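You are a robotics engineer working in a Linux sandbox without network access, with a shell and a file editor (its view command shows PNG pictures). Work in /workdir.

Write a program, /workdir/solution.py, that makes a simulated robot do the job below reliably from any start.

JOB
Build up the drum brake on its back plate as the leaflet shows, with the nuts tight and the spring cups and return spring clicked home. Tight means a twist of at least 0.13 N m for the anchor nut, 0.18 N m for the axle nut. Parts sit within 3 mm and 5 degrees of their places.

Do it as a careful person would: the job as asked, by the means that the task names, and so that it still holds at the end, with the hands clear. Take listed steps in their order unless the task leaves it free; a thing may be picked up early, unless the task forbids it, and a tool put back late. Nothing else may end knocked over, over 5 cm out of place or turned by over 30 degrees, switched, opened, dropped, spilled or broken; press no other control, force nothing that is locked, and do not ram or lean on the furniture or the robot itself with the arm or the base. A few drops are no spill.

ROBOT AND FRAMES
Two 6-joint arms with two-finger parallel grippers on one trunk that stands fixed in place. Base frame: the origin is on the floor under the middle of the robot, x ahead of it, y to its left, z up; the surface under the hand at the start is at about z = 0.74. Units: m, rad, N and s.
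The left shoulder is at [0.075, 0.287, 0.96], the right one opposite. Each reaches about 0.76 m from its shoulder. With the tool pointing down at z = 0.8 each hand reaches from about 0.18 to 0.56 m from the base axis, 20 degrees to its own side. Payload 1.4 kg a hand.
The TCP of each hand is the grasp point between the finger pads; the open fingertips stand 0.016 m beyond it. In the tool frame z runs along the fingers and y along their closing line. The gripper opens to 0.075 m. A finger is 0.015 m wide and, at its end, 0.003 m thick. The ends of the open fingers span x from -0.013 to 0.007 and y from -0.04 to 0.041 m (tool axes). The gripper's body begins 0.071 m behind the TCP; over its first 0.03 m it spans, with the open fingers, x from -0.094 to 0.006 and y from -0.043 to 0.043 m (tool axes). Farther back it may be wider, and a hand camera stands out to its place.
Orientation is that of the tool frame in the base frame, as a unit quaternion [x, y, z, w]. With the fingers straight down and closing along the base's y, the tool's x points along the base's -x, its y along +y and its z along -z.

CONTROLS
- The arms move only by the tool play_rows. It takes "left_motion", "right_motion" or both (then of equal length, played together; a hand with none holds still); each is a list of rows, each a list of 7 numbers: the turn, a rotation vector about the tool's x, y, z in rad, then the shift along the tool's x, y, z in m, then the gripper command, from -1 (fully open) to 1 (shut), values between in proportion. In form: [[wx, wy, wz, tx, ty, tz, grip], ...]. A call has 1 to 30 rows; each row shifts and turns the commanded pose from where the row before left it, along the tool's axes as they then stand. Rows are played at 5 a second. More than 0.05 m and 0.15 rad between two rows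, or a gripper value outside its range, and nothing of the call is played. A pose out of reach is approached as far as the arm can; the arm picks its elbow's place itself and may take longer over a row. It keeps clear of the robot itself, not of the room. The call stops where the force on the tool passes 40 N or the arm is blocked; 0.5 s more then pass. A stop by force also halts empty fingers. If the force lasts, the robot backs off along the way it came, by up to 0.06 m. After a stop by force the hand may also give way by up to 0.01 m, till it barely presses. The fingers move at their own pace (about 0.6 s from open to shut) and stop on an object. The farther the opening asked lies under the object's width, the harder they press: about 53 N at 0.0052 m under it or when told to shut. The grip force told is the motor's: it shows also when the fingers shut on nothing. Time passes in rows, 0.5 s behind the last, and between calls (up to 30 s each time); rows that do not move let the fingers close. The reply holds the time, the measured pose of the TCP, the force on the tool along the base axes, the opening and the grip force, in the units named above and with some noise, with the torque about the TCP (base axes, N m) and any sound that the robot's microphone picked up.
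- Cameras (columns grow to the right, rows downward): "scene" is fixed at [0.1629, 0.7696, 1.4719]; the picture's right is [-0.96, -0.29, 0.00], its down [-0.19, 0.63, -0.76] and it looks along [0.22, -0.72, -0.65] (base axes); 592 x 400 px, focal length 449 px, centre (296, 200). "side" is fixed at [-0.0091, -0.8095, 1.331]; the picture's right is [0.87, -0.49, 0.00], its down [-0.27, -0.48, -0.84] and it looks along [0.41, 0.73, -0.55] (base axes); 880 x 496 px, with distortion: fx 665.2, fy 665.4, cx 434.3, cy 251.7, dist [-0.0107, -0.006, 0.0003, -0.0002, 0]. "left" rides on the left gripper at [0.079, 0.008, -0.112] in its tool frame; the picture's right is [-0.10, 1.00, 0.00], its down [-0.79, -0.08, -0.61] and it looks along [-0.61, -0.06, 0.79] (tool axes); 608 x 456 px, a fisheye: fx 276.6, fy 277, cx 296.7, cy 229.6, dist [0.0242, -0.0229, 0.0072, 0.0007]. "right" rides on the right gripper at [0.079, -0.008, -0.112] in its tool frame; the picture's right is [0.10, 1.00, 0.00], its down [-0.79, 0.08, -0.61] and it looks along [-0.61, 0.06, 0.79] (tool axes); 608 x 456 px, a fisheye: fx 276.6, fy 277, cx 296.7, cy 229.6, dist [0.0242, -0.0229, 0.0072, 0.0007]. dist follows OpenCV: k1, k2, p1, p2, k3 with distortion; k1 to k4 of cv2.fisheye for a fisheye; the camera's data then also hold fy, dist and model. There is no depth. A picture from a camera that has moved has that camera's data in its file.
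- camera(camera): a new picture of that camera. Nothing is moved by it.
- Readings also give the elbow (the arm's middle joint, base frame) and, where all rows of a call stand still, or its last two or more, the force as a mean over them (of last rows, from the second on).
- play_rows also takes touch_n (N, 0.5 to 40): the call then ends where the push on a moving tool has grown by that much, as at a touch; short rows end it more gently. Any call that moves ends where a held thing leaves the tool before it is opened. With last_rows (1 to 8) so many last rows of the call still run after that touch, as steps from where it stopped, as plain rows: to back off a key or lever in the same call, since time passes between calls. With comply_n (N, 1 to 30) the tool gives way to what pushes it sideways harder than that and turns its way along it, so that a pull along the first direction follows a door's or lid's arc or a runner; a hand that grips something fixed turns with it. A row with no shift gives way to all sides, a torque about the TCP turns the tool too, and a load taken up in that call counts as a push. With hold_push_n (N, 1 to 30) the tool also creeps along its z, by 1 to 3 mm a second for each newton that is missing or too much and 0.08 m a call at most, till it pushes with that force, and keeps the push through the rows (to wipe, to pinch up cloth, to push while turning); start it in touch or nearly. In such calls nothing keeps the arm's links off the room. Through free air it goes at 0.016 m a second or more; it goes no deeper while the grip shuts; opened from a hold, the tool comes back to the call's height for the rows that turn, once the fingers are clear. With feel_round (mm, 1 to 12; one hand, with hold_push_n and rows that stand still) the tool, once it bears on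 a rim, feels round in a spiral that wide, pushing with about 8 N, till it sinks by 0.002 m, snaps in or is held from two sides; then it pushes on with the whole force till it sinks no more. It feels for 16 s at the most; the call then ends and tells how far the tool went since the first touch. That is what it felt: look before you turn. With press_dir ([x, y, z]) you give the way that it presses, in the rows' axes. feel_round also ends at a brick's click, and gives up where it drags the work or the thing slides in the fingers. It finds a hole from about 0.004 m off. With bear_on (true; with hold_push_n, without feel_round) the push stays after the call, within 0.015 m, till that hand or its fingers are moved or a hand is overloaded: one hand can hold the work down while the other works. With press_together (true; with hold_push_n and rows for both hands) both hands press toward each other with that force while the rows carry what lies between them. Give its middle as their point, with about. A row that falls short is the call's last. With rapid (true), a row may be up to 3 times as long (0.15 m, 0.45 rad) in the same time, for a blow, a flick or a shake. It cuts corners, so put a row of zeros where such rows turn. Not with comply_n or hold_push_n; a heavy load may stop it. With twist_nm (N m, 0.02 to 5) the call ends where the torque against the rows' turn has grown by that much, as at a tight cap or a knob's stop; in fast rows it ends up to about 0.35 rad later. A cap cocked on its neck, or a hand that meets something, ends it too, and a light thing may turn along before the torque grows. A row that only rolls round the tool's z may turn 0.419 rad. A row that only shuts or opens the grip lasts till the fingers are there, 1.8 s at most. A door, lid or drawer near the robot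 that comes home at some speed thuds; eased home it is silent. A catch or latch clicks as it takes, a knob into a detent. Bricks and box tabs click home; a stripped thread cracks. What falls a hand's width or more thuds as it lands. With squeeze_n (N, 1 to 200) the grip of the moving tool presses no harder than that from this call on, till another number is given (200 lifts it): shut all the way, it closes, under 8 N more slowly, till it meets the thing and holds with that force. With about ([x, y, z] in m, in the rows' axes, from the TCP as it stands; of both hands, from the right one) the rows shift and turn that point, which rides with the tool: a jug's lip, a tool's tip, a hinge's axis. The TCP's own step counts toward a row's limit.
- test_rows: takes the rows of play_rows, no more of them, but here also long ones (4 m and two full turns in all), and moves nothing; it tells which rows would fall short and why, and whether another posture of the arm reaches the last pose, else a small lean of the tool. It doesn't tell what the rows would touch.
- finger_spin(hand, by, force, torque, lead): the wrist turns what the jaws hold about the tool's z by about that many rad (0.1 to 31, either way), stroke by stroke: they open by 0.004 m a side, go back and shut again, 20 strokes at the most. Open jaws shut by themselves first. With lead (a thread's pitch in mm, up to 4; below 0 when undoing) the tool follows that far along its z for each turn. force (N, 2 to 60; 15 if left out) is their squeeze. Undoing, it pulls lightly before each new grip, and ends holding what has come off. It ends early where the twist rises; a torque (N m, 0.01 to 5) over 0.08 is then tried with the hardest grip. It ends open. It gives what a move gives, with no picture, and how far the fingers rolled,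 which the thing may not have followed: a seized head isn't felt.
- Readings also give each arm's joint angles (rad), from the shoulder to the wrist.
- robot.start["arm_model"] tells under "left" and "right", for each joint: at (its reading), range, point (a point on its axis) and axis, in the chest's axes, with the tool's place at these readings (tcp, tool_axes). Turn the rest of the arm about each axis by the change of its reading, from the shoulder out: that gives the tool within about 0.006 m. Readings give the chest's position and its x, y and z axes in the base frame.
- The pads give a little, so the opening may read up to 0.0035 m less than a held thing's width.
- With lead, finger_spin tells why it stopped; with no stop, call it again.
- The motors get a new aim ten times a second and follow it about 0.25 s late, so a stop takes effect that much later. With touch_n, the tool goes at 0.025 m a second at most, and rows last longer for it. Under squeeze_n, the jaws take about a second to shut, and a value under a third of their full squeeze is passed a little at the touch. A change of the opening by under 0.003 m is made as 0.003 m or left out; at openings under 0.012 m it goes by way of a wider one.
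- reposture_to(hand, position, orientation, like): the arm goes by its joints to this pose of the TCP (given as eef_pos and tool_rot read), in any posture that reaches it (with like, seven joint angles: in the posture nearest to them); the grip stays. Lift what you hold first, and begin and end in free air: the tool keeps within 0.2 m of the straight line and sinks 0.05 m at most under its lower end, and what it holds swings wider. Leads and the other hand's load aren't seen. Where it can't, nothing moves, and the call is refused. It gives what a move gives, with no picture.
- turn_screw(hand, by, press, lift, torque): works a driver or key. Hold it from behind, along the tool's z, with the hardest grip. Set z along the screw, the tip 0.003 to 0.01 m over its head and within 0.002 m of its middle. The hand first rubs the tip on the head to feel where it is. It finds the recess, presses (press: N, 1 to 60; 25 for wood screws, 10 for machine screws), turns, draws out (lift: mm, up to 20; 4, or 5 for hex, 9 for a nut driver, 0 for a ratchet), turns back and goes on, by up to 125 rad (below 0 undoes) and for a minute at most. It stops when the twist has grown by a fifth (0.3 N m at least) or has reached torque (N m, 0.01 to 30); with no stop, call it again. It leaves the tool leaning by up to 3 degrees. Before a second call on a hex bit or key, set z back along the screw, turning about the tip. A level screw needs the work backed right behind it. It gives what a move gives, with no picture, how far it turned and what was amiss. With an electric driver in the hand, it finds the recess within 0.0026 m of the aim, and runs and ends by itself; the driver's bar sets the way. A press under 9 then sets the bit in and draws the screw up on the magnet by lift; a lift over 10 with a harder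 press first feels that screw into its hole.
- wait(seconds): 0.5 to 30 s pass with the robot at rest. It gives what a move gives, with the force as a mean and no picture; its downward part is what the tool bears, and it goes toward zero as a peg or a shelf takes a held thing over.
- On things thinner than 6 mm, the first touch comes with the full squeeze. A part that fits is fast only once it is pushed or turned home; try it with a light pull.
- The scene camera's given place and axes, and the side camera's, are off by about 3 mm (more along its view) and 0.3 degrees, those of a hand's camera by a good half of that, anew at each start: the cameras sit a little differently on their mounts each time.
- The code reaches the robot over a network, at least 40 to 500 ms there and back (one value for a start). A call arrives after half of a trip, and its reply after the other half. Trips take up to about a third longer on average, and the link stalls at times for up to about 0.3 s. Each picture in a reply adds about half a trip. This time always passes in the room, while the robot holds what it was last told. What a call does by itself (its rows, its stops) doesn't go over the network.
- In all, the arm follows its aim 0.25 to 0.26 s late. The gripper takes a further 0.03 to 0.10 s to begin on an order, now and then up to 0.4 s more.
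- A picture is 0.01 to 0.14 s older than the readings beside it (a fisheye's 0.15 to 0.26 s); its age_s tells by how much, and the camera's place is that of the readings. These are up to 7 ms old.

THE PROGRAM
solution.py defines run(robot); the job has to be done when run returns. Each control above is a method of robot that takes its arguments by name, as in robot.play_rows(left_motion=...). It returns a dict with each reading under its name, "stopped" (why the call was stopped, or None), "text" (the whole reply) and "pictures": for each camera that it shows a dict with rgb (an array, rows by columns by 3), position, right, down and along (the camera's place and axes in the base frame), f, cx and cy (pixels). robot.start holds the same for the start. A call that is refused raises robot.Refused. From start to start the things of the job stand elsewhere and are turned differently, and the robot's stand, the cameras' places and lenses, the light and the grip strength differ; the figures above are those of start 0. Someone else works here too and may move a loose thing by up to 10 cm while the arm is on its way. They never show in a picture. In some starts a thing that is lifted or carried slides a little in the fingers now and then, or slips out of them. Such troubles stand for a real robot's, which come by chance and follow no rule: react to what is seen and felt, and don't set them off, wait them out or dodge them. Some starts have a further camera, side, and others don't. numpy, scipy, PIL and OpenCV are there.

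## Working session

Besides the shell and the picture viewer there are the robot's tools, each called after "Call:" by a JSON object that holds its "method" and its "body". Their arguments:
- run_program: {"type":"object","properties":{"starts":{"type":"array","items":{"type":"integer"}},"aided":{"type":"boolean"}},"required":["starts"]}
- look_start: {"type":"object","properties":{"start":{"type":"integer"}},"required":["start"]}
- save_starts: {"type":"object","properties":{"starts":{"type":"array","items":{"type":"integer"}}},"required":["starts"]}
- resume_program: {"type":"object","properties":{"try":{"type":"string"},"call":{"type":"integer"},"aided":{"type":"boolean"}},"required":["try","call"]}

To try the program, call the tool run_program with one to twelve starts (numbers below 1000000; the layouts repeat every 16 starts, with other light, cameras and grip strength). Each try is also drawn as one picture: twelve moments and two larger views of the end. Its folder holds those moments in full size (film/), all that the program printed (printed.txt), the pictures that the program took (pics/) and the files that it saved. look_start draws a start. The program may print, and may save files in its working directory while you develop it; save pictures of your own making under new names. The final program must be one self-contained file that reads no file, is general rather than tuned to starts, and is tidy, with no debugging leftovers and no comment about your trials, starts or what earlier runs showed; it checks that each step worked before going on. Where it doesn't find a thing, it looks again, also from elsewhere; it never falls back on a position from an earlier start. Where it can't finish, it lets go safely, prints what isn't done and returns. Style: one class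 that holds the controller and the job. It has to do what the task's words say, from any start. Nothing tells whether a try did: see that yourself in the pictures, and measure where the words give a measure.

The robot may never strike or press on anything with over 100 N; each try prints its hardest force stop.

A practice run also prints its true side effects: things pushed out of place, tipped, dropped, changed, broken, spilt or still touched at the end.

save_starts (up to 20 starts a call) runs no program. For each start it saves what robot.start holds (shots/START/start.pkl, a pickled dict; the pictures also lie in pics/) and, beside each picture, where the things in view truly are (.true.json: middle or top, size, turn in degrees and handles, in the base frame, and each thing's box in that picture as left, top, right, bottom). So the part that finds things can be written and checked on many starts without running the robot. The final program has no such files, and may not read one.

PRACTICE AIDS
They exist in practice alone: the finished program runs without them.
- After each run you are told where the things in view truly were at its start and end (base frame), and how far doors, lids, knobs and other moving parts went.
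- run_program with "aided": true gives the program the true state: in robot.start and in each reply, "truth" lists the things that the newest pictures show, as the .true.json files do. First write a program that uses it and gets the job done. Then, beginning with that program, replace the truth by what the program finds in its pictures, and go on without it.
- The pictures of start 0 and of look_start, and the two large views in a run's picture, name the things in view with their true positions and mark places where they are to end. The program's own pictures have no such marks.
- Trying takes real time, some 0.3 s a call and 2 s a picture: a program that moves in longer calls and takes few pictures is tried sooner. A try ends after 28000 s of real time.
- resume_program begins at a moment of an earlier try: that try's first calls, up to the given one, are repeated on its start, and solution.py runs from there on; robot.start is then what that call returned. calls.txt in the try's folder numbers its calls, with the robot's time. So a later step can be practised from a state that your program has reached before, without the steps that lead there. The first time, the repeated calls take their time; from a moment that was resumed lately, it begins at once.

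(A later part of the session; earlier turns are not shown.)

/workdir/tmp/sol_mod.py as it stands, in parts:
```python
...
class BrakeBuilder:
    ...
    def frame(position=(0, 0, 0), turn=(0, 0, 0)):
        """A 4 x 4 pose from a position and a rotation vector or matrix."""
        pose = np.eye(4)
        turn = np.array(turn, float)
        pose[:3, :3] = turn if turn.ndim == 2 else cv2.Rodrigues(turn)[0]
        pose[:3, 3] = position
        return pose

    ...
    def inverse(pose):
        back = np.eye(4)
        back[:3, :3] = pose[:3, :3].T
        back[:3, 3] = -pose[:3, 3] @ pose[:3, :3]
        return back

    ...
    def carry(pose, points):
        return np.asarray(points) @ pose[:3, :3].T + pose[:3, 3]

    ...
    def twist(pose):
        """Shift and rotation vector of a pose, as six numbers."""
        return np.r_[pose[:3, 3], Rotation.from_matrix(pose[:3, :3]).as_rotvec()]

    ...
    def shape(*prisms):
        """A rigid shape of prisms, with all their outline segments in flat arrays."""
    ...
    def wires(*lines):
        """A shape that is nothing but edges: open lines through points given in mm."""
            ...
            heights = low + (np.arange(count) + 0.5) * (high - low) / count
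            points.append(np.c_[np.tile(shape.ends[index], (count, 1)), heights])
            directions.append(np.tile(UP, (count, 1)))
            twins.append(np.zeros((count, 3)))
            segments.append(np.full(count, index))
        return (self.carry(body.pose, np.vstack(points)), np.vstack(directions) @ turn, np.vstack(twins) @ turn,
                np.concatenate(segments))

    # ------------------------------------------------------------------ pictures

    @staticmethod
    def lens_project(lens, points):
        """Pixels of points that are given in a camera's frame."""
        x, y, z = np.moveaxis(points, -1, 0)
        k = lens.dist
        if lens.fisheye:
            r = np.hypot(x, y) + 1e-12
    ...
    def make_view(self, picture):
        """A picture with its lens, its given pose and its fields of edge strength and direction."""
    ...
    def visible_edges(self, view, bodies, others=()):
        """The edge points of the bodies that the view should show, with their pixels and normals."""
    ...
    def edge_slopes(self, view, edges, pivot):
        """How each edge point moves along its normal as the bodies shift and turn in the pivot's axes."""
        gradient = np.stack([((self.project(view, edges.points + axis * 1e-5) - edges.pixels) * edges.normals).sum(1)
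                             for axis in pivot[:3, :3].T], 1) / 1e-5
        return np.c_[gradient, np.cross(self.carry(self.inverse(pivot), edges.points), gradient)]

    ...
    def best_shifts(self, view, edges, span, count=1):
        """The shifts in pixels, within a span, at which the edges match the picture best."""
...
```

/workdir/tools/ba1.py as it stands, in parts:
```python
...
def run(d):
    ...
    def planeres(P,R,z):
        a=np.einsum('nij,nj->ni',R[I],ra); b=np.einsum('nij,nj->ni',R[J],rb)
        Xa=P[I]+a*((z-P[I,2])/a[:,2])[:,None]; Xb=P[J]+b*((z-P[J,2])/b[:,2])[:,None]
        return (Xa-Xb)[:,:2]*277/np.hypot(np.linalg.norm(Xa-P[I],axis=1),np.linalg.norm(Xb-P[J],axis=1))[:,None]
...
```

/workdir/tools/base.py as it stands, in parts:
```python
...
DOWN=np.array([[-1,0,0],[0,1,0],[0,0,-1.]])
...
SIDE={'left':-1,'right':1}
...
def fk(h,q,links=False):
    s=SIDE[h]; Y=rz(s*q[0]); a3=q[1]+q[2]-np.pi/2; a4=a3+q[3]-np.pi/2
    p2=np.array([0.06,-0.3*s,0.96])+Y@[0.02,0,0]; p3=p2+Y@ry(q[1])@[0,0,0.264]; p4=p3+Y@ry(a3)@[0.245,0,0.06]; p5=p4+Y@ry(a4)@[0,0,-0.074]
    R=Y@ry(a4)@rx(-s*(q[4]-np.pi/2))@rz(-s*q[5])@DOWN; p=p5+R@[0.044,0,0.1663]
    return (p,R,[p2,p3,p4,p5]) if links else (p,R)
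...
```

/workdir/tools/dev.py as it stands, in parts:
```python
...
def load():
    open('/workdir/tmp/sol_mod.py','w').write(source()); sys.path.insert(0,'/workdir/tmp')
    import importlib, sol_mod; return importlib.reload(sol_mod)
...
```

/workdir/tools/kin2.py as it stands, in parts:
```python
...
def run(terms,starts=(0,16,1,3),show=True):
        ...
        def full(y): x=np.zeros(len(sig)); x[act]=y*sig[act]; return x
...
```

Call:
{"method": "run_program", "body": {"starts": [0,1,3,5], "aided": true}}

```text
start 0: the program ran to its end; ended at 141 s after 51 calls; force stops 0; side effects: none; picture: runs/008_start0/film.png
truly, at the start (base frame, m): anchor bush middle [0.504, 0.201, 0.762], turned -19.0 degrees; left trailer brakeshoe middle [0.464, 0.313, 0.769], turned -90.0 degrees; cam roller middle [0.361, 0.126, 0.751], turned 5.0 degrees; blue steady spring middle [0.43, 0.175, 0.759], turned -90.0 degrees; anchor bush middle [0.513, -0.274, 0.762], turned 94.0 degrees; right trailer brakeshoe middle [0.465, -0.363, 0.769], turned -90.0 degrees; cam roller middle [0.548, -0.254, 0.759], turned 8.0 degrees; blue steady spring middle [0.43, -0.225, 0.759], turned -90.0 degrees; flanged cam bush middle [0.441, 0.405, 0.75], turned -48.0 degrees; brake camshaft middle [0.465, 0.27, 0.777], turned -90.0 degrees; anchor link middle [0.322, 0.193, 0.762], turned -90.0 degrees; alloy hub middle [0.274, -0.383, 0.778], turned -166.0 degrees; black axle washer middle [0.295, -0.24, 0.762], turned -90.0 degrees; spring cup middle [0.295, 0.355, 0.756], turned 170.0 degrees; anchor nut middle [0.231, -0.068, 0.745], turned -168.0 degrees; spring cup middle [0.52, -0.161, 0.744], turned 62.0 degrees
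truly, at the end (base frame, m): anchor bush middle [0.504, 0.201, 0.762], turned -19.0 degrees; left trailer brakeshoe middle [0.464, 0.313, 0.769], turned -90.0 degrees; cam roller middle [0.361, 0.126, 0.751], turned 5.0 degrees; blue steady spring middle [0.43, 0.175, 0.759], turned -90.0 degrees; anchor bush middle [0.513, -0.274, 0.762], turned 94.0 degrees; right trailer brakeshoe middle [0.465, -0.363, 0.769], turned -90.0 degrees; cam roller middle [0.548, -0.254, 0.759], turned 8.0 degrees; blue steady spring middle [0.43, -0.225, 0.759], turned -90.0 degrees; flanged cam bush middle [0.441, 0.405, 0.75], turned -48.0 degrees; brake camshaft middle [0.465, 0.27, 0.777], turned -90.0 degrees; anchor link middle [0.322, 0.193, 0.762], turned -90.0 degrees; alloy hub middle [0.274, -0.383, 0.778], turned -166.0 degrees; black axle washer middle [0.295, -0.24, 0.762], turned -90.0 degrees; spring cup middle [0.295, 0.355, 0.756], turned 170.0 degrees; anchor nut middle [0.231, -0.068, 0.745], turned -168.0 degrees; spring cup middle [0.52, -0.161, 0.744], turned 62.0 degrees

start 1: the program ran to its end; ended at 135 s after 51 calls; force stops 0; side effects: none; picture: runs/008_start1/film.png
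truly, at the start (base frame, m): anchor bush middle [0.274, 0.209, 0.75], turned -126.0 degrees; left trailer brakeshoe middle [0.582, 0.321, 0.763], turned -132.0 degrees; cam roller middle [0.513, 0.123, 0.747], turned 142.0 degrees; blue steady spring middle [0.48, 0.175, 0.759], turned -90.0 degrees; anchor bush middle [0.304, -0.116, 0.75], turned 6.0 degrees; right trailer brakeshoe middle [0.515, -0.363, 0.769], turned -90.0 degrees; cam roller middle [0.261, -0.298, 0.747], turned 74.0 degrees; blue steady spring middle [0.48, -0.225, 0.759], turned -90.0 degrees; flanged cam bush middle [0.371, 0.441, 0.75], turned 110.0 degrees; brake camshaft middle [0.435, 0.399, 0.765], turned -55.0 degrees; anchor link middle [0.372, 0.193, 0.762], turned -90.0 degrees; alloy hub middle [0.345, -0.365, 0.778], turned -90.0 degrees; black axle washer middle [0.345, -0.24, 0.762], turned -90.0 degrees; spring cup middle [0.438, 0.139, 0.756], turned -113.0 degrees; anchor nut middle [0.299, 0.087, 0.745], turned 20.0 degrees; spring cup middle [0.333, -0.199, 0.756], turned 175.0 degrees
truly, at the end (base frame, m): anchor bush middle [0.274, 0.209, 0.75], turned -126.0 degrees; left trailer brakeshoe middle [0.582, 0.321, 0.763], turned -132.0 degrees; cam roller middle [0.513, 0.123, 0.747], turned 142.0 degrees; blue steady spring middle [0.48, 0.175, 0.759], turned -90.0 degrees; anchor bush middle [0.304, -0.116, 0.75], turned 6.0 degrees; right trailer brakeshoe middle [0.515, -0.363, 0.769], turned -90.0 degrees; cam roller middle [0.261, -0.298, 0.747], turned 74.0 degrees; blue steady spring middle [0.48, -0.225, 0.759], turned -90.0 degrees; flanged cam bush middle [0.371, 0.441, 0.75], turned 110.0 degrees; brake camshaft middle [0.435, 0.399, 0.765], turned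 -55.0 degrees; anchor link middle [0.372, 0.193, 0.762], turned -90.0 degrees; alloy hub middle [0.345, -0.365, 0.778], turned -90.0 degrees; black axle washer middle [0.345, -0.24, 0.762], turned -90.0 degrees; spring cup middle [0.438, 0.139, 0.756], turned -113.0 degrees; anchor nut middle [0.299, 0.087, 0.745], turned 20.0 degrees; spring cup middle [0.333, -0.199, 0.756], turned 175.0 degrees

start 3: the program ran to its end; ended at 132 s after 51 calls; force stops 0; side effects: none; picture: runs/008_start3/film.png
truly, at the start (base frame, m): anchor bush middle [0.266, 0.177, 0.75], turned -144.0 degrees; left trailer brakeshoe middle [0.529, 0.269, 0.77], turned -40.0 degrees; cam roller middle [0.401, 0.21, 0.759], turned -104.0 degrees; blue steady spring middle [0.48, 0.125, 0.759], turned -90.0 degrees; anchor bush middle [0.517, -0.248, 0.762], turned -102.0 degrees; right trailer brakeshoe middle [0.503, -0.415, 0.769], turned -92.0 degrees; cam roller middle [0.586, -0.332, 0.759], turned -105.0 degrees; blue steady spring middle [0.474, -0.276, 0.759], turned -92.0 degrees; flanged cam bush middle [0.28, 0.07, 0.75], turned -28.0 degrees; brake camshaft middle [0.384, 0.354, 0.765], turned 26.0 degrees; anchor link middle [0.372, 0.143, 0.762], turned -90.0 degrees; alloy hub middle [0.334, -0.41, 0.778], turned -92.0 degrees; black axle washer middle [0.338, -0.286, 0.762], turned -92.0 degrees; spring cup middle [0.577, 0.119, 0.756], turned -174.0 degrees; anchor nut middle [0.429, 0.07, 0.748], turned -179.0 degrees; spring cup middle [0.294, -0.144, 0.744], turned 41.0 degrees
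truly, at the end (base frame, m): anchor bush middle [0.266, 0.177, 0.75], turned -144.0 degrees; left trailer brakeshoe middle [0.529, 0.269, 0.77], turned -40.0 degrees; cam roller middle [0.401, 0.21, 0.759], turned -104.0 degrees; blue steady spring middle [0.48, 0.125, 0.759], turned -90.0 degrees; anchor bush middle [0.517, -0.248, 0.762], turned -102.0 degrees; right trailer brakeshoe middle [0.503, -0.415, 0.769], turned -92.0 degrees; cam roller middle [0.586, -0.332, 0.759], turned -105.0 degrees; blue steady spring middle [0.474, -0.276, 0.759], turned -92.0 degrees; flanged cam bush middle [0.28, 0.07, 0.75], turned -28.0 degrees; brake camshaft middle [0.384, 0.354, 0.765], turned 26.0 degrees; anchor link middle [0.372, 0.143, 0.762], turned -90.0 degrees; alloy hub middle [0.334, -0.41, 0.778], turned -92.0 degrees; black axle washer middle [0.338, -0.286, 0.762], turned -92.0 degrees; spring cup middle [0.577, 0.119, 0.756], turned -174.0 degrees; anchor nut middle [0.429, 0.07, 0.748], turned -179.0 degrees; spring cup middle [0.294, -0.144, 0.744], turned 41.0 degrees

start 5: the program ran to its end; ended at 130 s after 51 calls; force stops 0; side effects: none; picture: runs/008_start5/film.png
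truly, at the start (base frame, m): anchor bush middle [0.587, 0.166, 0.762], turned -86.0 degrees; left trailer brakeshoe middle [0.564, 0.263, 0.769], turned -90.0 degrees; cam roller middle [0.593, 0.128, 0.759], turned -55.0 degrees; blue steady spring middle [0.53, 0.125, 0.759], turned -90.0 degrees; anchor bush middle [0.419, -0.217, 0.749], turned 2.0 degrees; right trailer brakeshoe middle [0.56, -0.412, 0.769], turned -88.0 degrees; cam roller middle [0.69, -0.326, 0.747], turned -80.0 degrees; blue steady spring middle [0.521, -0.275, 0.759], turned -88.0 degrees; flanged cam bush middle [0.501, 0.361, 0.75], turned 171.0 degrees; brake camshaft middle [0.496, 0.069, 0.765], turned 53.0 degrees; anchor link middle [0.422, 0.143, 0.762], turned -90.0 degrees; alloy hub middle [0.391, -0.419, 0.778], turned -88.0 degrees; black axle washer middle [0.387, -0.294, 0.762], turned -88.0 degrees; spring cup middle [0.349, 0.044, 0.744], turned -157.0 degrees; anchor nut middle [0.346, -0.022, 0.745], turned 30.0 degrees; spring cup middle [0.436, -0.273, 0.756], turned -175.0 degrees
truly, at the end (base frame, m): anchor bush middle [0.587, 0.166, 0.762], turned -86.0 degrees; left trailer brakeshoe middle [0.564, 0.263, 0.769], turned -90.0 degrees; cam roller middle [0.593, 0.128, 0.759], turned -55.0 degrees; blue steady spring middle [0.53, 0.125, 0.759], turned -90.0 degrees; anchor bush middle [0.419, -0.217, 0.749], turned 2.0 degrees; right trailer brakeshoe middle [0.56, -0.412, 0.769], turned -88.0 degrees; cam roller middle [0.69, -0.326, 0.747], turned -80.0 degrees; blue steady spring middle [0.521, -0.275, 0.759], turned -88.0 degrees; flanged cam bush middle [0.501, 0.361, 0.75], turned 171.0 degrees; brake camshaft middle [0.496, 0.069, 0.765], turned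 53.0 degrees; anchor link middle [0.422, 0.143, 0.762], turned -90.0 degrees; alloy hub middle [0.391, -0.419, 0.778], turned -88.0 degrees; black axle washer middle [0.387, -0.294, 0.762], turned -88.0 degrees; spring cup middle [0.349, 0.044, 0.744], turned -157.0 degrees; anchor nut middle [0.346, -0.022, 0.745], turned 30.0 degrees; spring cup middle [0.436, -0.273, 0.756], turned -175.0 degrees
```

```bash
cd /workdir; cat > tmp/t5.py <<'E'
import sys; sys.path.insert(0,'/workdir/tools')
from base import *
np.set_printoptions(precision=2)
D=[]
for s in(0,1,3,5):
    L=pickle.load(open('runs/008_start%d/d.pkl'%s,'rb'))
    for h in('left','right'):
        for b in range(3):
            G=[l for l in L if l[0]==b and l[2]==h]; m=np.median([l[6]-l[3] for l in G if l[1] in(2,3,4,5)],0)
            if s in(0,3): print(s,h,b,np.degrees(m))
            for l in G: D.append((l[1],np.degrees(l[5]-l[3]-m),np.degrees(l[6]-l[5]),(fk(h,l[6])[0]-fk(h,l[3]+m)[0])*1e3,l[7]))
for k in range(8):
    G=[d for d in D if d[0]==k]; rms=lambda i:np.sqrt(np.mean([g[i]**2 for g in G],0))
    print(k,'err',rms(1),'mean',np.mean([g[1] for g in G],0),'creep',rms(2),'tcp',rms(3),'t %.1f'%np.mean([g[4] for g in G]))
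E
python tmp/t5.py
```

```text
0 left 0 [-0.    0.22  0.06  0.1   0.08  0.04]
0 left 1 [ 0.1   0.41  0.07  0.12 -0.02  0.01]
0 left 2 [ 0.12  0.3   0.09 -0.04  0.16  0.17]
0 right 0 [-0.16  0.25 -0.11  0.09  0.   -0.18]
0 right 1 [-0.08  0.04  0.03  0.27  0.02  0.06]
0 right 2 [ 0.11 -0.04  0.28  0.09  0.02  0.05]
3 left 0 [ 0.01  0.25  0.08 -0.05  0.04  0.02]
3 left 1 [ 0.09  0.    0.24  0.03 -0.06 -0.02]
3 left 2 [ 0.14  0.04  0.62 -0.39  0.19  0.11]
3 right 0 [ 0.06  0.21  0.04 -0.06  0.16  0.32]
3 right 1 [ 0.24  0.37 -0.18  0.06  0.29 -0.03]
3 right 2 [ 0.1   0.44 -0.37  0.35 -0.07 -0.01]
0 err [0.37 1.15 0.87 0.72 0.59 0.69] mean [ 0.09 -0.3  -0.39  0.33  0.03 -0.1 ] creep [0.05 0.06 0.03 0.01 0.02 0.04] tcp [4.24 2.28 6.96] t 1.7
1 err [0.22 0.25 0.2  0.27 0.36 0.37] mean [ 0.05  0.22 -0.11  0.08  0.04  0.03] creep [0.02 0.02 0.01 0.02 0.04 0.  ] tcp [1.41 1.45 1.6 ] t 3.7
2 err [0.16 0.31 0.27 0.28 0.27 0.28] mean [ 0.03  0.22 -0.17  0.04 -0.05  0.06] creep [0.04 0.   0.04 0.   0.   0.02] tcp [1.52 1.17 1.7 ] t 3.6
3 err [0.1  0.19 0.22 0.1  0.11 0.14] mean [-0.02 -0.08  0.13 -0.03 -0.01 -0.05] creep [0.04 0.   0.03 0.02 0.02 0.01] tcp [0.9  0.61 1.48] t 4.5
4 err [0.12 0.17 0.11 0.16 0.14 0.17] mean [-0.05 -0.09  0.02  0.02  0.03 -0.02] creep [0.04 0.02 0.04 0.   0.02 0.05] tcp [0.52 0.82 0.94] t 6.0
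5 err [0.14 0.19 0.17 0.19 0.22 0.19] mean [ 0.08  0.09  0.04  0.02  0.02 -0.04] creep [0.03 0.04 0.03 0.   0.02 0.02] tcp [1.04 1.03 1.29] t 6.1
6 err [0.22 0.35 0.28 0.32 0.41 0.38] mean [ 0.07  0.28 -0.14 -0.09  0.06  0.14] creep [0.03 0.   0.03 0.   0.03 0.  ] tcp [1.81 1.83 1.56] t 2.4
7 err [0.23 0.47 0.3  0.41 0.35 0.42] mean [ 0.04  0.24 -0.06  0.06  0.11 -0.04] creep [0.05 0.02 0.04 0.01 0.03 0.  ] tcp [2.16 1.33 3.12] t 3.7
```

```bash
cd /workdir
cat > tmp/t6.py <<'E'
import sys; sys.path.insert(0,'/workdir/tools')
from kinfit import *
A=pickle.load(open('tmp/kin.pkl','rb'))
for h in('left','right'):
    for s in A:
        m=np.array([J.twist(J.inverse(v.T)@v.read) for v in A[s][1] if v.h==h]); print(h,s,np.median(m,0).round(5).tolist(),m.std(0).round(5))
E
python tmp/t6.py
cat > src/05_class.py <<'E'
# The arm: joint limits, the dead band that friction gives each joint, and the signs of the dither that beats it.
JOINT_LOW = np.array([-2.583, -1.535, 0.35, -1.535, 0.035, -2.059])
JOINT_HIGH = np.array([3.019, 2.059, 3.054, 1.535, 3.106, 2.059])
JOINT_MIDDLE = np.array([0.3, 0.7, 1.5, 1.0, 1.57, 0.0])
PLAY = np.array([0.4, 1.6, 1.2, 0.85, 0.8, 0.75]) * DEG
DITHER = PLAY * [1, 1, -1, 1, 1, 1]
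WRIST_TO_TCP = np.array([0.044, 0.0, 0.1663])
FULL_OPENING = 0.075
CAMERA_MOUNT = {"left": (0.079, 0.008, -0.1118, -0.4964, -0.5470, 1.6018),
                "right": (0.079, -0.008, -0.1118, -0.5345, -0.4838, 1.4152)}

# A finger in the tool frame, in mm: along z, the span in x and the thickness; and its two outlines as the camera sees them.
FINGER = np.array([[16, -6, 5.5, 3], [10, -10, 6.5, 3.5], [0, -17, 7, 5], [-10, -24, 8, 6.5], [-30, -38, 9, 13],
                   [-45, -52, 10, 20], [-62, -90, 11, 28]])
FINGER_LINES = (((-0.5, -0.3, 16.4), (-7.5, 0, 13.9), (-13.5, -0.5, 4.9), (-33.5, -0.4, -25.1)),
                ((3.5, 4.7, 14.9), (6.5, 5, -0.1), (7.5, 5.6, -10.1), (8, 8.5, -20.1), (8.5, 12.2, -30.1), (9.5, 17.2, -45.1)))

EDGE_FLOOR = 2.5
EDGE_NOISE = 0.7


class BrakeBuilder:
E
cat > src/30_arm.py <<'E'
    # ------------------------------------------------------------------ the arms

    @staticmethod
    def spin(axis, angles):
        """Rotation matrices about one coordinate axis."""
        i, j = (axis + 1) % 3, (axis + 2) % 3
        turn = np.zeros(np.shape(angles) + (3, 3))
        turn[..., axis, axis] = 1
        turn[..., i, i] = turn[..., j, j] = np.cos(angles)
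        turn[..., j, i] = np.sin(angles)
        turn[..., i, j] = -np.sin(angles)
        return turn

    @staticmethod
    def frames(positions, turns):
        poses = np.zeros(np.broadcast_shapes(np.shape(positions)[:-1], turns.shape[:-2]) + (4, 4))
        poses[..., :3, :3], poses[..., :3, 3], poses[..., 3, 3] = turns, positions, 1
        return poses

    def tool_turn(self, heading, tilt):
        """The tool's axes with the fingers leaning from straight down toward a heading, and closing level."""
        return self.spin(2, heading) @ self.spin(1, -np.asarray(tilt)) @ DOWN

    def chain(self, hand, joints):
        """The tool's pose, the elbow and the two wrist points for joint angles."""
        q = np.moveaxis(joints, -1, 0)
        yaw = self.spin(2, hand.side * q[0])
        forearm = yaw @ self.spin(1, q[1] + q[2] - np.pi / 2)
        wrist = yaw @ self.spin(1, q[1] + q[2] + q[3] - np.pi)
        elbow = hand.shoulder + yaw @ [0.02, 0, 0] + yaw @ self.spin(1, q[1]) @ [0, 0, 0.264]
        pitch_point = elbow + forearm @ [0.245, 0, 0.06]
        roll_point = pitch_point + wrist @ [0, 0, -0.074]
        turn = wrist @ self.spin(0, hand.side * (np.pi / 2 - q[4])) @ self.spin(2, -hand.side * q[5]) @ DOWN
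        return self.frames(roll_point + turn @ WRIST_TO_TCP, turn), elbow, pitch_point, roll_point

    def forward(self, hand, joints):
        return self.chain(hand, joints)[0]

    def solve(self, hand, poses):
        """Joint angles for tool poses; a pose out of reach gives a stretched arm, which is past a limit."""
        wrist = poses[..., :3, 3] - poses[..., :3, :3] @ WRIST_TO_TCP - hand.shoulder
        yaw = np.arctan2(wrist[..., 1], wrist[..., 0])
        rest = self.spin(2, -yaw) @ poses[..., :3, :3] @ DOWN
        pitch = np.arctan2(rest[..., 0, 2], rest[..., 2, 2])
        lean = -np.arcsin(np.clip(rest[..., 1, 2], -1, 1))
        roll = np.arctan2(rest[..., 1, 0], rest[..., 1, 1])
        out = np.hypot(wrist[..., 0], wrist[..., 1]) - 0.02 + 0.074 * np.sin(pitch)
        up = wrist[..., 2] + 0.074 * np.cos(pitch)
        upper, fore = 0.264, np.hypot(0.245, 0.06)
        bend = np.arccos(np.clip((out ** 2 + up ** 2 - upper ** 2 - fore ** 2) / (2 * upper * fore), -1, 1))
        lift = np.arctan2(out, up) - np.arctan2(fore * np.sin(bend), upper + fore * np.cos(bend))
        elbow = bend + np.arctan2(0.06, 0.245)
        return np.stack([hand.side * yaw, lift, elbow, pitch - lift - elbow + np.pi, np.pi / 2 - hand.side * lean,
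                         -hand.side * roll], -1)

    @staticmethod
    def slack(joints):
        """How far, in rad, joint angles stay inside their limits."""
        return np.minimum(joints - JOINT_LOW, JOINT_HIGH - joints).min(-1)

    @staticmethod
    def joint_error(model, joints, lag=0.0):
        """True minus read joint angles: offset, a share that grows with the angle, and backlash."""
        return model[:6] + model[6:12] * (joints - JOINT_MIDDLE) + model[12:18] * lag

    def true_joints(self, hand):
        return hand.joints + self.joint_error(hand.model, hand.joints, hand.lag) + hand.local

    def tool_pose(self, hand):
        return self.forward(hand, self.true_joints(hand))

    def aim_for(self, hand, joints):
        """The readings at which the arm truly has these joint angles."""
        return joints - self.joint_error(hand.model, joints - hand.model[:6]) - hand.local

    def make_hand(self, name):
        mount = self.frame(CAMERA_MOUNT[name][:3], CAMERA_MOUNT[name][3:])
        return Record(name=name, side=SIDE[name], shoulder=np.array([0.06, -0.3 * SIDE[name], 0.96]), given_mount=mount,
                      mount=mount, model=np.zeros(18), local=np.zeros(6), joints=None, command=None, lag=np.zeros(6),
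                      opening=FULL_OPENING, width=FULL_OPENING, held=None, grip=None)

    def take_reply(self, reply, lost=()):
        """Keeps the readings of a reply; the hands in lost no longer know their commanded pose."""
        self.reply = reply
        for hand in self.hands:
            pose = self.frame(reply[hand.name + "_eef_pos"], Rotation.from_quat(reply[hand.name + "_tool_rot"]).as_matrix())
            hand.joints, hand.width = self.solve(hand, pose), reply[hand.name + "_grip_width"]
            if hand.command is None or any(hand is other for other in lost):
                hand.command = hand.joints
            hand.lag = np.clip((hand.command - hand.joints) / PLAY, -1, 1)

    def play(self, *tracks, **options):
        """Plays (hand, commanded joint angles per row) tracks together; tells whether they ran to their end."""
        count = max(len(path) for _, path in tracks)
        for first in range(0, count, 30):
            motions = {}
            for hand, path in tracks:
                path = np.array([hand.command] + [path[min(i, len(path) - 1)] for i in range(first, min(first + 30, count))])
                poses = self.forward(hand, path)
                steps = [self.twist(self.inverse(a) @ b) for a, b in zip(poses, poses[1:])]
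                grip = 1 - 2 * hand.opening / FULL_OPENING
                motions[hand.name + "_motion"] = [np.r_[step[3:], step[:3], grip].round(7).tolist() for step in steps]
                hand.command = path[-1]
            reply = self.robot.play_rows(**motions, **options)
            self.take_reply(reply, [hand for hand, _ in tracks] if reply["stopped"] else ())
            if reply["stopped"]:
                self.note("stopped", reply["stopped"])  #dev
                return False
        return True

    def spaced(self, hand, corners, pace=1.0):
        """Rows along straight joint moves through the corners, at a share of the top pace."""
        dense = np.vstack([corners[:1]] + [np.linspace(a, b, 21)[1:] for a, b in zip(corners, corners[1:])])
        poses = self.forward(hand, dense)
        shifts = np.linalg.norm(np.diff(poses[:, :3, 3], axis=0), axis=1) / 0.042
        turns = np.linalg.norm(np.diff(poses[:, :3, :3], axis=0), axis=(1, 2)) / np.sqrt(2) / 0.125
        bends = np.abs(np.diff(dense, axis=0)).max(1) / 0.16
        way = np.r_[0, np.cumsum(np.maximum.reduce([shifts, turns, bends]) / pace + 1e-9)]
        marks = np.linspace(0, way[-1], int(np.ceil(way[-1])) + 1)[1:]
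        return np.stack([np.interp(marks, way, column) for column in dense.T], 1)

    @staticmethod
    def shaken(rows, first, last):
        """The rows with a dither on top, whose size (in dead bands) goes from first to last, and a plain row to end."""
        beats = np.arange(len(rows)) // 2
        size = np.linspace(first, last, beats[-1] + 1)[beats] * (-1.0) ** beats
        return np.vstack([rows + size[:, None] * DITHER, rows[-1:]])

    def settle(self, hand, pose, lead=None, size=1.35, beats=7):
        """Goes to a pose in free air and shakes the friction out of the joints."""
        goal = self.aim_for(hand, self.solve(hand, pose))
        lead = self.spaced(hand, [hand.command, goal], 0.5) if lead is None else lead
        if self.play((hand, np.vstack([lead, self.shaken(np.tile(goal, (2 * beats, 1)), size, 0.5)]))):
            self.note("settle", hand.name, (hand.joints - goal) / DEG, (self.tool_pose(hand) - pose)[:3, 3] / MM)  #dev
            hand.command = goal + 0.7 * (hand.joints - goal)
            hand.lag = (hand.command - hand.joints) / PLAY

    def set_opening(self, hand, opening, **options):
        hand.opening = float(np.clip(opening, 0, FULL_OPENING))
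        self.play((hand, [hand.command]), **options)

    def finger_balls(self, opening):
        """Balls (x, y, z, radius) in the tool frame that fill the fingers."""
        balls = []
        for z in (14.5, 11.5, 8, 4, -1, -7, -14, -23, -34, -46, -57):
            low, high, thick = (np.interp(-z, -FINGER[:, 0], FINGER[:, k]) for k in (1, 2, 3))
            for x in np.linspace(low + thick / 2, high - thick / 2, int((high - low) / (thick * 0.7 + 1)) + 1):
                balls += [(x, side * (opening / MM + thick) / 2, z, thick / 2) for side in (1, -1)]
        return np.array(balls) * MM

    def look(self, hand):
        """A picture from a hand's camera, with the pose that the arm's model gives it and the gripper masked out."""
        view = self.make_view(self.robot.camera(camera=hand.name)["pictures"][hand.name])
        hand.joints = self.solve(hand, view.pose @ self.inverse(hand.given_mount))
        view.hand, view.joints, view.lag, view.width = hand, hand.joints, hand.lag, hand.width
        view.pose = self.tool_pose(hand) @ hand.mount
        view.lit = view.free.copy()
        self.mask_gripper(view)
        return view

    def mask_gripper(self, view):
        back = self.inverse(view.hand.mount)
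        corners = np.array([[(x, y, z) for x in (low, high) for y in (-0.5, thick)] for z, low, high, thick in FINGER]) * MM
        pieces = [(corners[k:k + 2].reshape(-1, 3) + [0, view.width / 2, 0]) * [1, side, 1]
                  for k in range(len(FINGER) - 1) for side in (1, -1)]
        grid = np.meshgrid(np.linspace(-0.095, 0.012, 5), np.linspace(-0.05, 0.05, 7), (-0.06, -0.2))
        mask = np.zeros_like(view.lit)
        for piece in (*pieces, np.stack(grid, -1).reshape(-1, 3)):
            pixels = self.lens_project(view.lens, self.carry(back, piece))
            cv2.fillPoly(mask, [cv2.convexHull(np.round(pixels).astype(np.int32))], 1)
        view.free, view.fields = view.lit & (1 - cv2.dilate(mask, np.ones((5, 5)))), None

E
cat > src/40_calib.py <<'E'
    # ------------------------------------------------------------------ calibration

    def calibrate_mount(self, hand, views):
        """Finds where the camera sits from the outlines of the open fingers."""
        lines = [(np.array(line) + [0, FULL_OPENING / 2 / MM, 0]) * [1, side, 1] for line in FINGER_LINES for side in (1, -1)]
        fingers = Record(shape=self.wires(*lines), pose=np.eye(4))
        bare = [Record(rgb=view.rgb, lens=view.lens, pose=hand.given_mount, free=view.lit, fields=None) for view in views]
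        found = self.fit([fingers], bare, np.eye(4), np.r_[np.full(3, 2 * MM), np.zeros(3)], (5, 3, 2, 1.2, 1))
        self.note("mount", hand.name, found.state[:3] / MM, found.score)  #dev
        if found.score > 0.3:
            hand.mount = self.inverse(found.move) @ hand.given_mount

    def search_plane(self, view, shape, pose, offsets, span):
        """Moves a shape over a level plane, by each offset and then a span of pixels; gives the best fit."""
        trials = []
        for offset in offsets:
            body = Record(shape=shape, pose=self.frame((*offset[:2], 0)) @ pose @ self.frame(turn=(0, 0, offset[2])))
            edges = self.visible_edges(view, [body])
            if len(edges.points) > 20:
                score, shift = self.best_shifts(view, edges, span)[0]
                axes = self.frame(body.pose[:3, 3])
                body.pose[:2, 3] += np.linalg.lstsq(self.edge_slopes(view, edges, axes)[:, :2], edges.normals @ shift)[0]
                trials.append((score, body))
        fits = []
        for _, body in sorted(trials, key=lambda trial: -trial[0])[:4]:
            found = self.fit([body], [view], self.frame(body.pose[:3, 3]), np.array([0.01, 0.01, 0.001, 0, 0, 0.02]), (4, 3, 2, 1.2))
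            fits.append((found.score * found.amount, found.move @ body.pose))
        return max(fits, key=lambda entry: entry[0], default=(0, pose))

    def find_plate(self):
        """Places the back plate roughly from the fixed camera."""
        view = self.make_view(self.robot.camera(camera="scene")["pictures"]["scene"])
        offsets = [(x, y, 0) for x in np.arange(0.3, 0.76, 0.05) for y in np.arange(-0.25, 0.26, 0.05)]
        score, self.plate.pose = self.search_plane(view, self.plate.shape, self.frame((0, 0, TABLE_GUESS + PLATE_HEIGHT)), offsets, 16)
        self.plate.pose[:3, :3] = np.eye(3)
        self.plate_guess = self.plate.pose[:3, 3].copy()
        self.note("plate", score, self.plate_guess)  #dev

    def sight_plate(self, view, span=0, others=()):
        """Fits a view's pose to the plate and what is mounted on it; a good fit is kept for the arm's model."""
        bodies = [self.plate, *self.mounted]
        edges = self.visible_edges(view, bodies, others)
        if edges.weights.sum() < 120:
            return None
        pose, starts = view.pose, [np.zeros(6)]
        if span:
            peaks = []
            for roll in np.arange(-(span // 15), span // 15 + 1) * 2.5 * DEG:
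                view.pose = pose @ self.frame(turn=(0, 0, -roll))
                for score, shift in self.best_shifts(view, self.visible_edges(view, bodies, others), span, 3):
                    peaks.append((score, np.r_[0, 0, 0, -shift[1] / view.lens.fy, shift[0] / view.lens.fx, roll]))
            view.pose, starts = pose, [start for _, start in sorted(peaks, key=lambda peak: -peak[0])[:1 + span // 8]]
        spread = np.repeat([2 * MM + span * 0.15 * MM, (0.4 + span * 0.08) * DEG], 3)
        reaches = (6, 4, 3, 2, 1.2, 0.8) if span else (2.5, 1.5, 1, 0.8)
        found = max((self.fit(bodies, [view], pose, spread, reaches, others, start) for start in starts), key=lambda fit: fit.score)
        self.note("sight", view.hand.name, found.score, found.amount, found.state[:3] / MM, found.state[3:] / DEG)  #dev
        if found.score < 0.28:
            return None
        scatter = np.linalg.inv(found.information + np.eye(6)) + np.diag(np.repeat([0.4 * MM, 0.08 * DEG], 3) ** 2)
        return Record(hand=view.hand, joints=view.joints, lag=view.lag, information=found.information, score=found.score,
                      camera=self.inverse(self.plate.pose) @ self.inverse(found.move) @ pose,
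                      whiten=np.linalg.cholesky(np.linalg.inv(scatter)).T)

    def calibrate_arms(self, sightings, free_plate):
        """Fits both arms' joint errors, and if asked the plate's place, to sightings of the plate."""
        arm_mean = np.r_[np.zeros(6), 0, 0.8, -0.5, 0, 0, 0, np.full(6, -0.17)] * DEG
        arm_spread = np.r_[np.full(6, 3.0), 0.2, 0.5, 0.5, 0.4, 0.4, 0.2, np.full(6, 0.08)] * DEG
        now = np.r_[self.plate.pose[:3, 3], self.twist(self.plate.pose)[5]]
        mean = np.r_[arm_mean, arm_mean, np.r_[self.plate_guess, 0] if free_plate else now]
        spread = np.r_[arm_spread, arm_spread, np.array([0.008, 0.008, 0.002, 0.05]) * (1 if free_plate else 1e-4)]

        def misfits(scaled):
            values = mean + scaled * spread
            plate, rows = self.frame(values[36:39], (0, 0, values[39])), []
            for hand, model in zip(self.hands, values[:36].reshape(2, 18)):
                own = [sighting for sighting in sightings if sighting.hand is hand]
                if own:
                    joints, lag = np.array([s.joints for s in own]), np.array([s.lag for s in own])
                    cameras = self.forward(hand, joints + self.joint_error(model, joints, lag)) @ hand.mount
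                    gaps = np.linalg.inv(plate @ np.array([s.camera for s in own])) @ cameras
                    gaps = np.c_[gaps[:, :3, 3], Rotation.from_matrix(gaps[:, :3, :3]).as_rotvec()]
                    rows.append(np.einsum("nij,nj->ni", np.array([s.whiten for s in own]), gaps))
            return np.vstack(rows).ravel()

        scaled = (np.r_[self.hands[0].model, self.hands[1].model, now] - mean) / spread
        for _ in range(3):
            misfit = misfits(scaled)
            slopes = np.array([misfits(scaled + step) - misfit for step in np.eye(len(scaled)) * 1e-4]).T / 1e-4
            weights = np.ones(len(misfit))
            for _ in range(6):
                step = -np.linalg.solve(slopes.T @ (slopes * weights[:, None]) + np.eye(len(scaled)),
                                        slopes.T @ (weights * misfit) + scaled)
                weights = np.repeat(1 / (1 + ((misfit + slopes @ step).reshape(-1, 6) ** 2).sum(1) / 20), 6)
            scaled = scaled + step
        values = mean + scaled * spread
        self.hands[0].model, self.hands[1].model = values[:36].reshape(2, 18)
        self.plate.pose = self.frame(values[36:39], (0, 0, values[39]))
        self.note("calibrated", len(sightings), np.median(20 / weights - 20), values[36:], values[:6] / DEG, values[18:24] / DEG)  #dev

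    def repose(self, view):
        """Gives an earlier view the pose that the arm's present model gives it."""
        hand = view.hand
        view.pose = self.forward(hand, view.joints + self.joint_error(hand.model, view.joints, view.lag)) @ hand.mount

    def calibrate(self, views):
        """Calibrates both arms from views, the one with most of the plate in it first."""
        for view in views:
            self.repose(view)
        views = sorted(views, key=lambda view: -self.visible_edges(view, [self.plate]).weights.sum())
        for spans in ((60, 30, 20, 12), (8,)):
            sightings = []
            for view in views:
                self.repose(view)
                known = sum(sighting.hand is view.hand for sighting in sightings)
                sighting = self.sight_plate(view, spans[min(known, len(spans) - 1)])
                view.fields = None
                if sighting:
                    sightings.append(sighting)
                    if len(spans) > 1:
                        self.calibrate_arms(sightings, True)
            if sightings:
                self.calibrate_arms(sightings, True)
        self.sightings = sightings
        for view in views:
            self.repose(view)

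E
```

```text
left 0 [0.07929, 0.00823, -0.11147, -0.49572, -0.54597, 1.60204] [0.0006 0.0006 0.0005 0.0032 0.0028 0.0045]
left 16 [0.07961, 0.00765, -0.11127, -0.49704, -0.54786, 1.60045] [0.0006 0.0004 0.0005 0.0028 0.0031 0.004 ]
left 1 [0.0797, 0.00787, -0.11168, -0.49708, -0.54932, 1.60239] [0.0005 0.0002 0.0004 0.0027 0.0023 0.0029]
left 3 [0.079, 0.00801, -0.11133, -0.49503, -0.54659, 1.60306] [0.0005 0.0004 0.0004 0.0033 0.0031 0.0021]
right 0 [0.07927, -0.00842, -0.11181, -0.53586, -0.48393, 1.41524] [0.0007 0.0006 0.0003 0.0027 0.0027 0.0039]
right 16 [0.07834, -0.00784, -0.11142, -0.5327, -0.48228, 1.41438] [0.0004 0.0008 0.0003 0.0028 0.0024 0.0027]
right 1 [0.07836, -0.00804, -0.11174, -0.53238, -0.48353, 1.41605] [0.0005 0.0007 0.0003 0.0019 0.0028 0.003 ]
right 3 [0.07968, -0.00822, -0.1121, -0.53433, -0.48231, 1.41575] [0.0005 0.0004 0.0003 0.0018 0.0019 0.0027]
```

```bash
cd /workdir; cat > tmp/t7.py <<'E'
import sys; sys.path.insert(0,'/workdir/tools')
from kin2 import *
MO={h:J.frame(m[:3],m[3:]) for h,m in M.CAMERA_MOUNT.items()}
G=[v for v in A[0][1]+A[1][1]]
F=lambda v:J.frame(*base.fk(v.h,v.q))
for n,f in (('cam-tool',lambda v:J.inverse(v.T)@v.read@J.inverse(MO[v.h])),('cam-fk',lambda v:J.inverse(F(v))@v.read@J.inverse(MO[v.h])),('tool-fk',lambda v:J.inverse(F(v))@v.T)):
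    m=np.array([J.twist(f(v)) for v in G])*np.r_[[1e3]*3,[57.3]*3]; print(n,m.mean(0).round(2),m.std(0).round(2))
for n in('cam','tool','fk'):
    for s,(p,G) in A.items():
        for v in G: v.mount={'cam':J.inverse(F(v))@v.read,'tool':J.inverse(F(v))@v.T@MO[v.h],'fk':MO[v.h]}[n]
    print(n); run(('o','cam','scale','lag','gain'),(0,16,1),False)
E
python tmp/t7.py; python - <<'E'
import pickle,numpy as np
L=pickle.load(open('/workdir/runs/006_start1/log.pkl','rb'))
for l in L[:7]: print(l[3]['right_eef_pos'],l[3]['right_tool_rot'],l[3]['right_joint angles'])
E
```

```text
cam-tool [ 0.12 -0.15  0.17  0.01  0.02  0.02] [0.89 0.41 0.32 0.09 0.17 0.23]
cam-fk [ 0.12 -0.11  0.13  0.01  0.02  0.02] [0.92 0.47 0.39 0.08 0.17 0.23]
tool-fk [ 0.    0.04 -0.05 -0.   -0.    0.01] [0.31 0.23 0.29 0.05 0.08 0.07]
cam
0 ('o', 'cam', 'scale', 'lag', 'gain') cost/n 5.95 tcp mad [0.53 0.33 0.18] n>40: 3 46 plate [ 0.4058 -0.036   0.7888] yaw -1.44 scale -0.0253
16 ('o', 'cam', 'scale', 'lag', 'gain') cost/n 7.10 tcp mad [0.4  0.39 0.39] n>40: 2 46 plate [ 0.4048 -0.0355  0.7889] yaw -1.33 scale -0.0304
1 ('o', 'cam', 'scale', 'lag', 'gain') cost/n 10.30 tcp mad [0.54 0.62 0.56] n>40: 0 31 plate [ 0.4441 -0.029   0.7925] yaw -0.28 scale -0.0313
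tool
0 ('o', 'cam', 'scale', 'lag', 'gain') cost/n 6.11 tcp mad [0.35 0.37 0.34] n>40: 2 46 plate [ 0.4047 -0.0351  0.7917] yaw -1.37 scale -0.0276
16 ('o', 'cam', 'scale', 'lag', 'gain') cost/n 5.27 tcp mad [0.35 0.47 0.37] n>40: 2 46 plate [ 0.4045 -0.0362  0.7911] yaw -1.42 scale -0.0298
1 ('o', 'cam', 'scale', 'lag', 'gain') cost/n 7.54 tcp mad [0.35 0.57 0.4 ] n>40: 0 31 plate [ 0.444  -0.0299  0.7937] yaw -0.33 scale -0.0304
fk
0 ('o', 'cam', 'scale', 'lag', 'gain') cost/n 6.02 tcp mad [0.46 0.39 0.48] n>40: 2 46 plate [ 0.4048 -0.0352  0.7915] yaw -1.38 scale -0.0285
16 ('o', 'cam', 'scale', 'lag', 'gain') cost/n 6.23 tcp mad [0.43 0.44 0.48] n>40: 1 46 plate [ 0.4049 -0.0354  0.7905] yaw -1.37 scale -0.0281
1 ('o', 'cam', 'scale', 'lag', 'gain') cost/n 9.50 tcp mad [0.39 0.76 0.46] n>40: 0 31 plate [ 0.4442 -0.0296  0.7925] yaw -0.25 scale -0.0306
[0.2999, -0.3019, 0.9845] [0.006, 1.0, -0.007, 0.003] [0.0, 0.037, 0.0, 1.768, 1.328, 1.585, 0.012]
[0.3, -0.3021, 0.9842] [0.006, 1.0, -0.007, 0.004] [-0.002, 0.037, 0.0, 1.77, 1.326, 1.585, 0.01]
[0.2998, -0.3021, 0.9838] [0.006, 1.0, -0.007, 0.003] [-0.002, 0.038, 0.0, 1.77, 1.326, 1.585, 0.01]
[0.2997, -0.3021, 0.9836] [0.006, 1.0, -0.007, 0.003] [-0.002, 0.038, 0.0, 1.772, 1.326, 1.585, 0.01]
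[0.2996, -0.3021, 0.9835] [0.006, 1.0, -0.007, 0.003] [-0.002, 0.038, 0.0, 1.772, 1.326, 1.585, 0.01]
[0.2995, -0.3021, 0.9833] [0.006, 1.0, -0.007, 0.003] [-0.002, 0.038, 0.0, 1.772, 1.326, 1.585, 0.01]
[0.2994, -0.3022, 0.9831] [0.006, 1.0, -0.007, 0.003] [-0.002, 0.038, 0.0, 1.773, 1.326, 1.585, 0.009]
```

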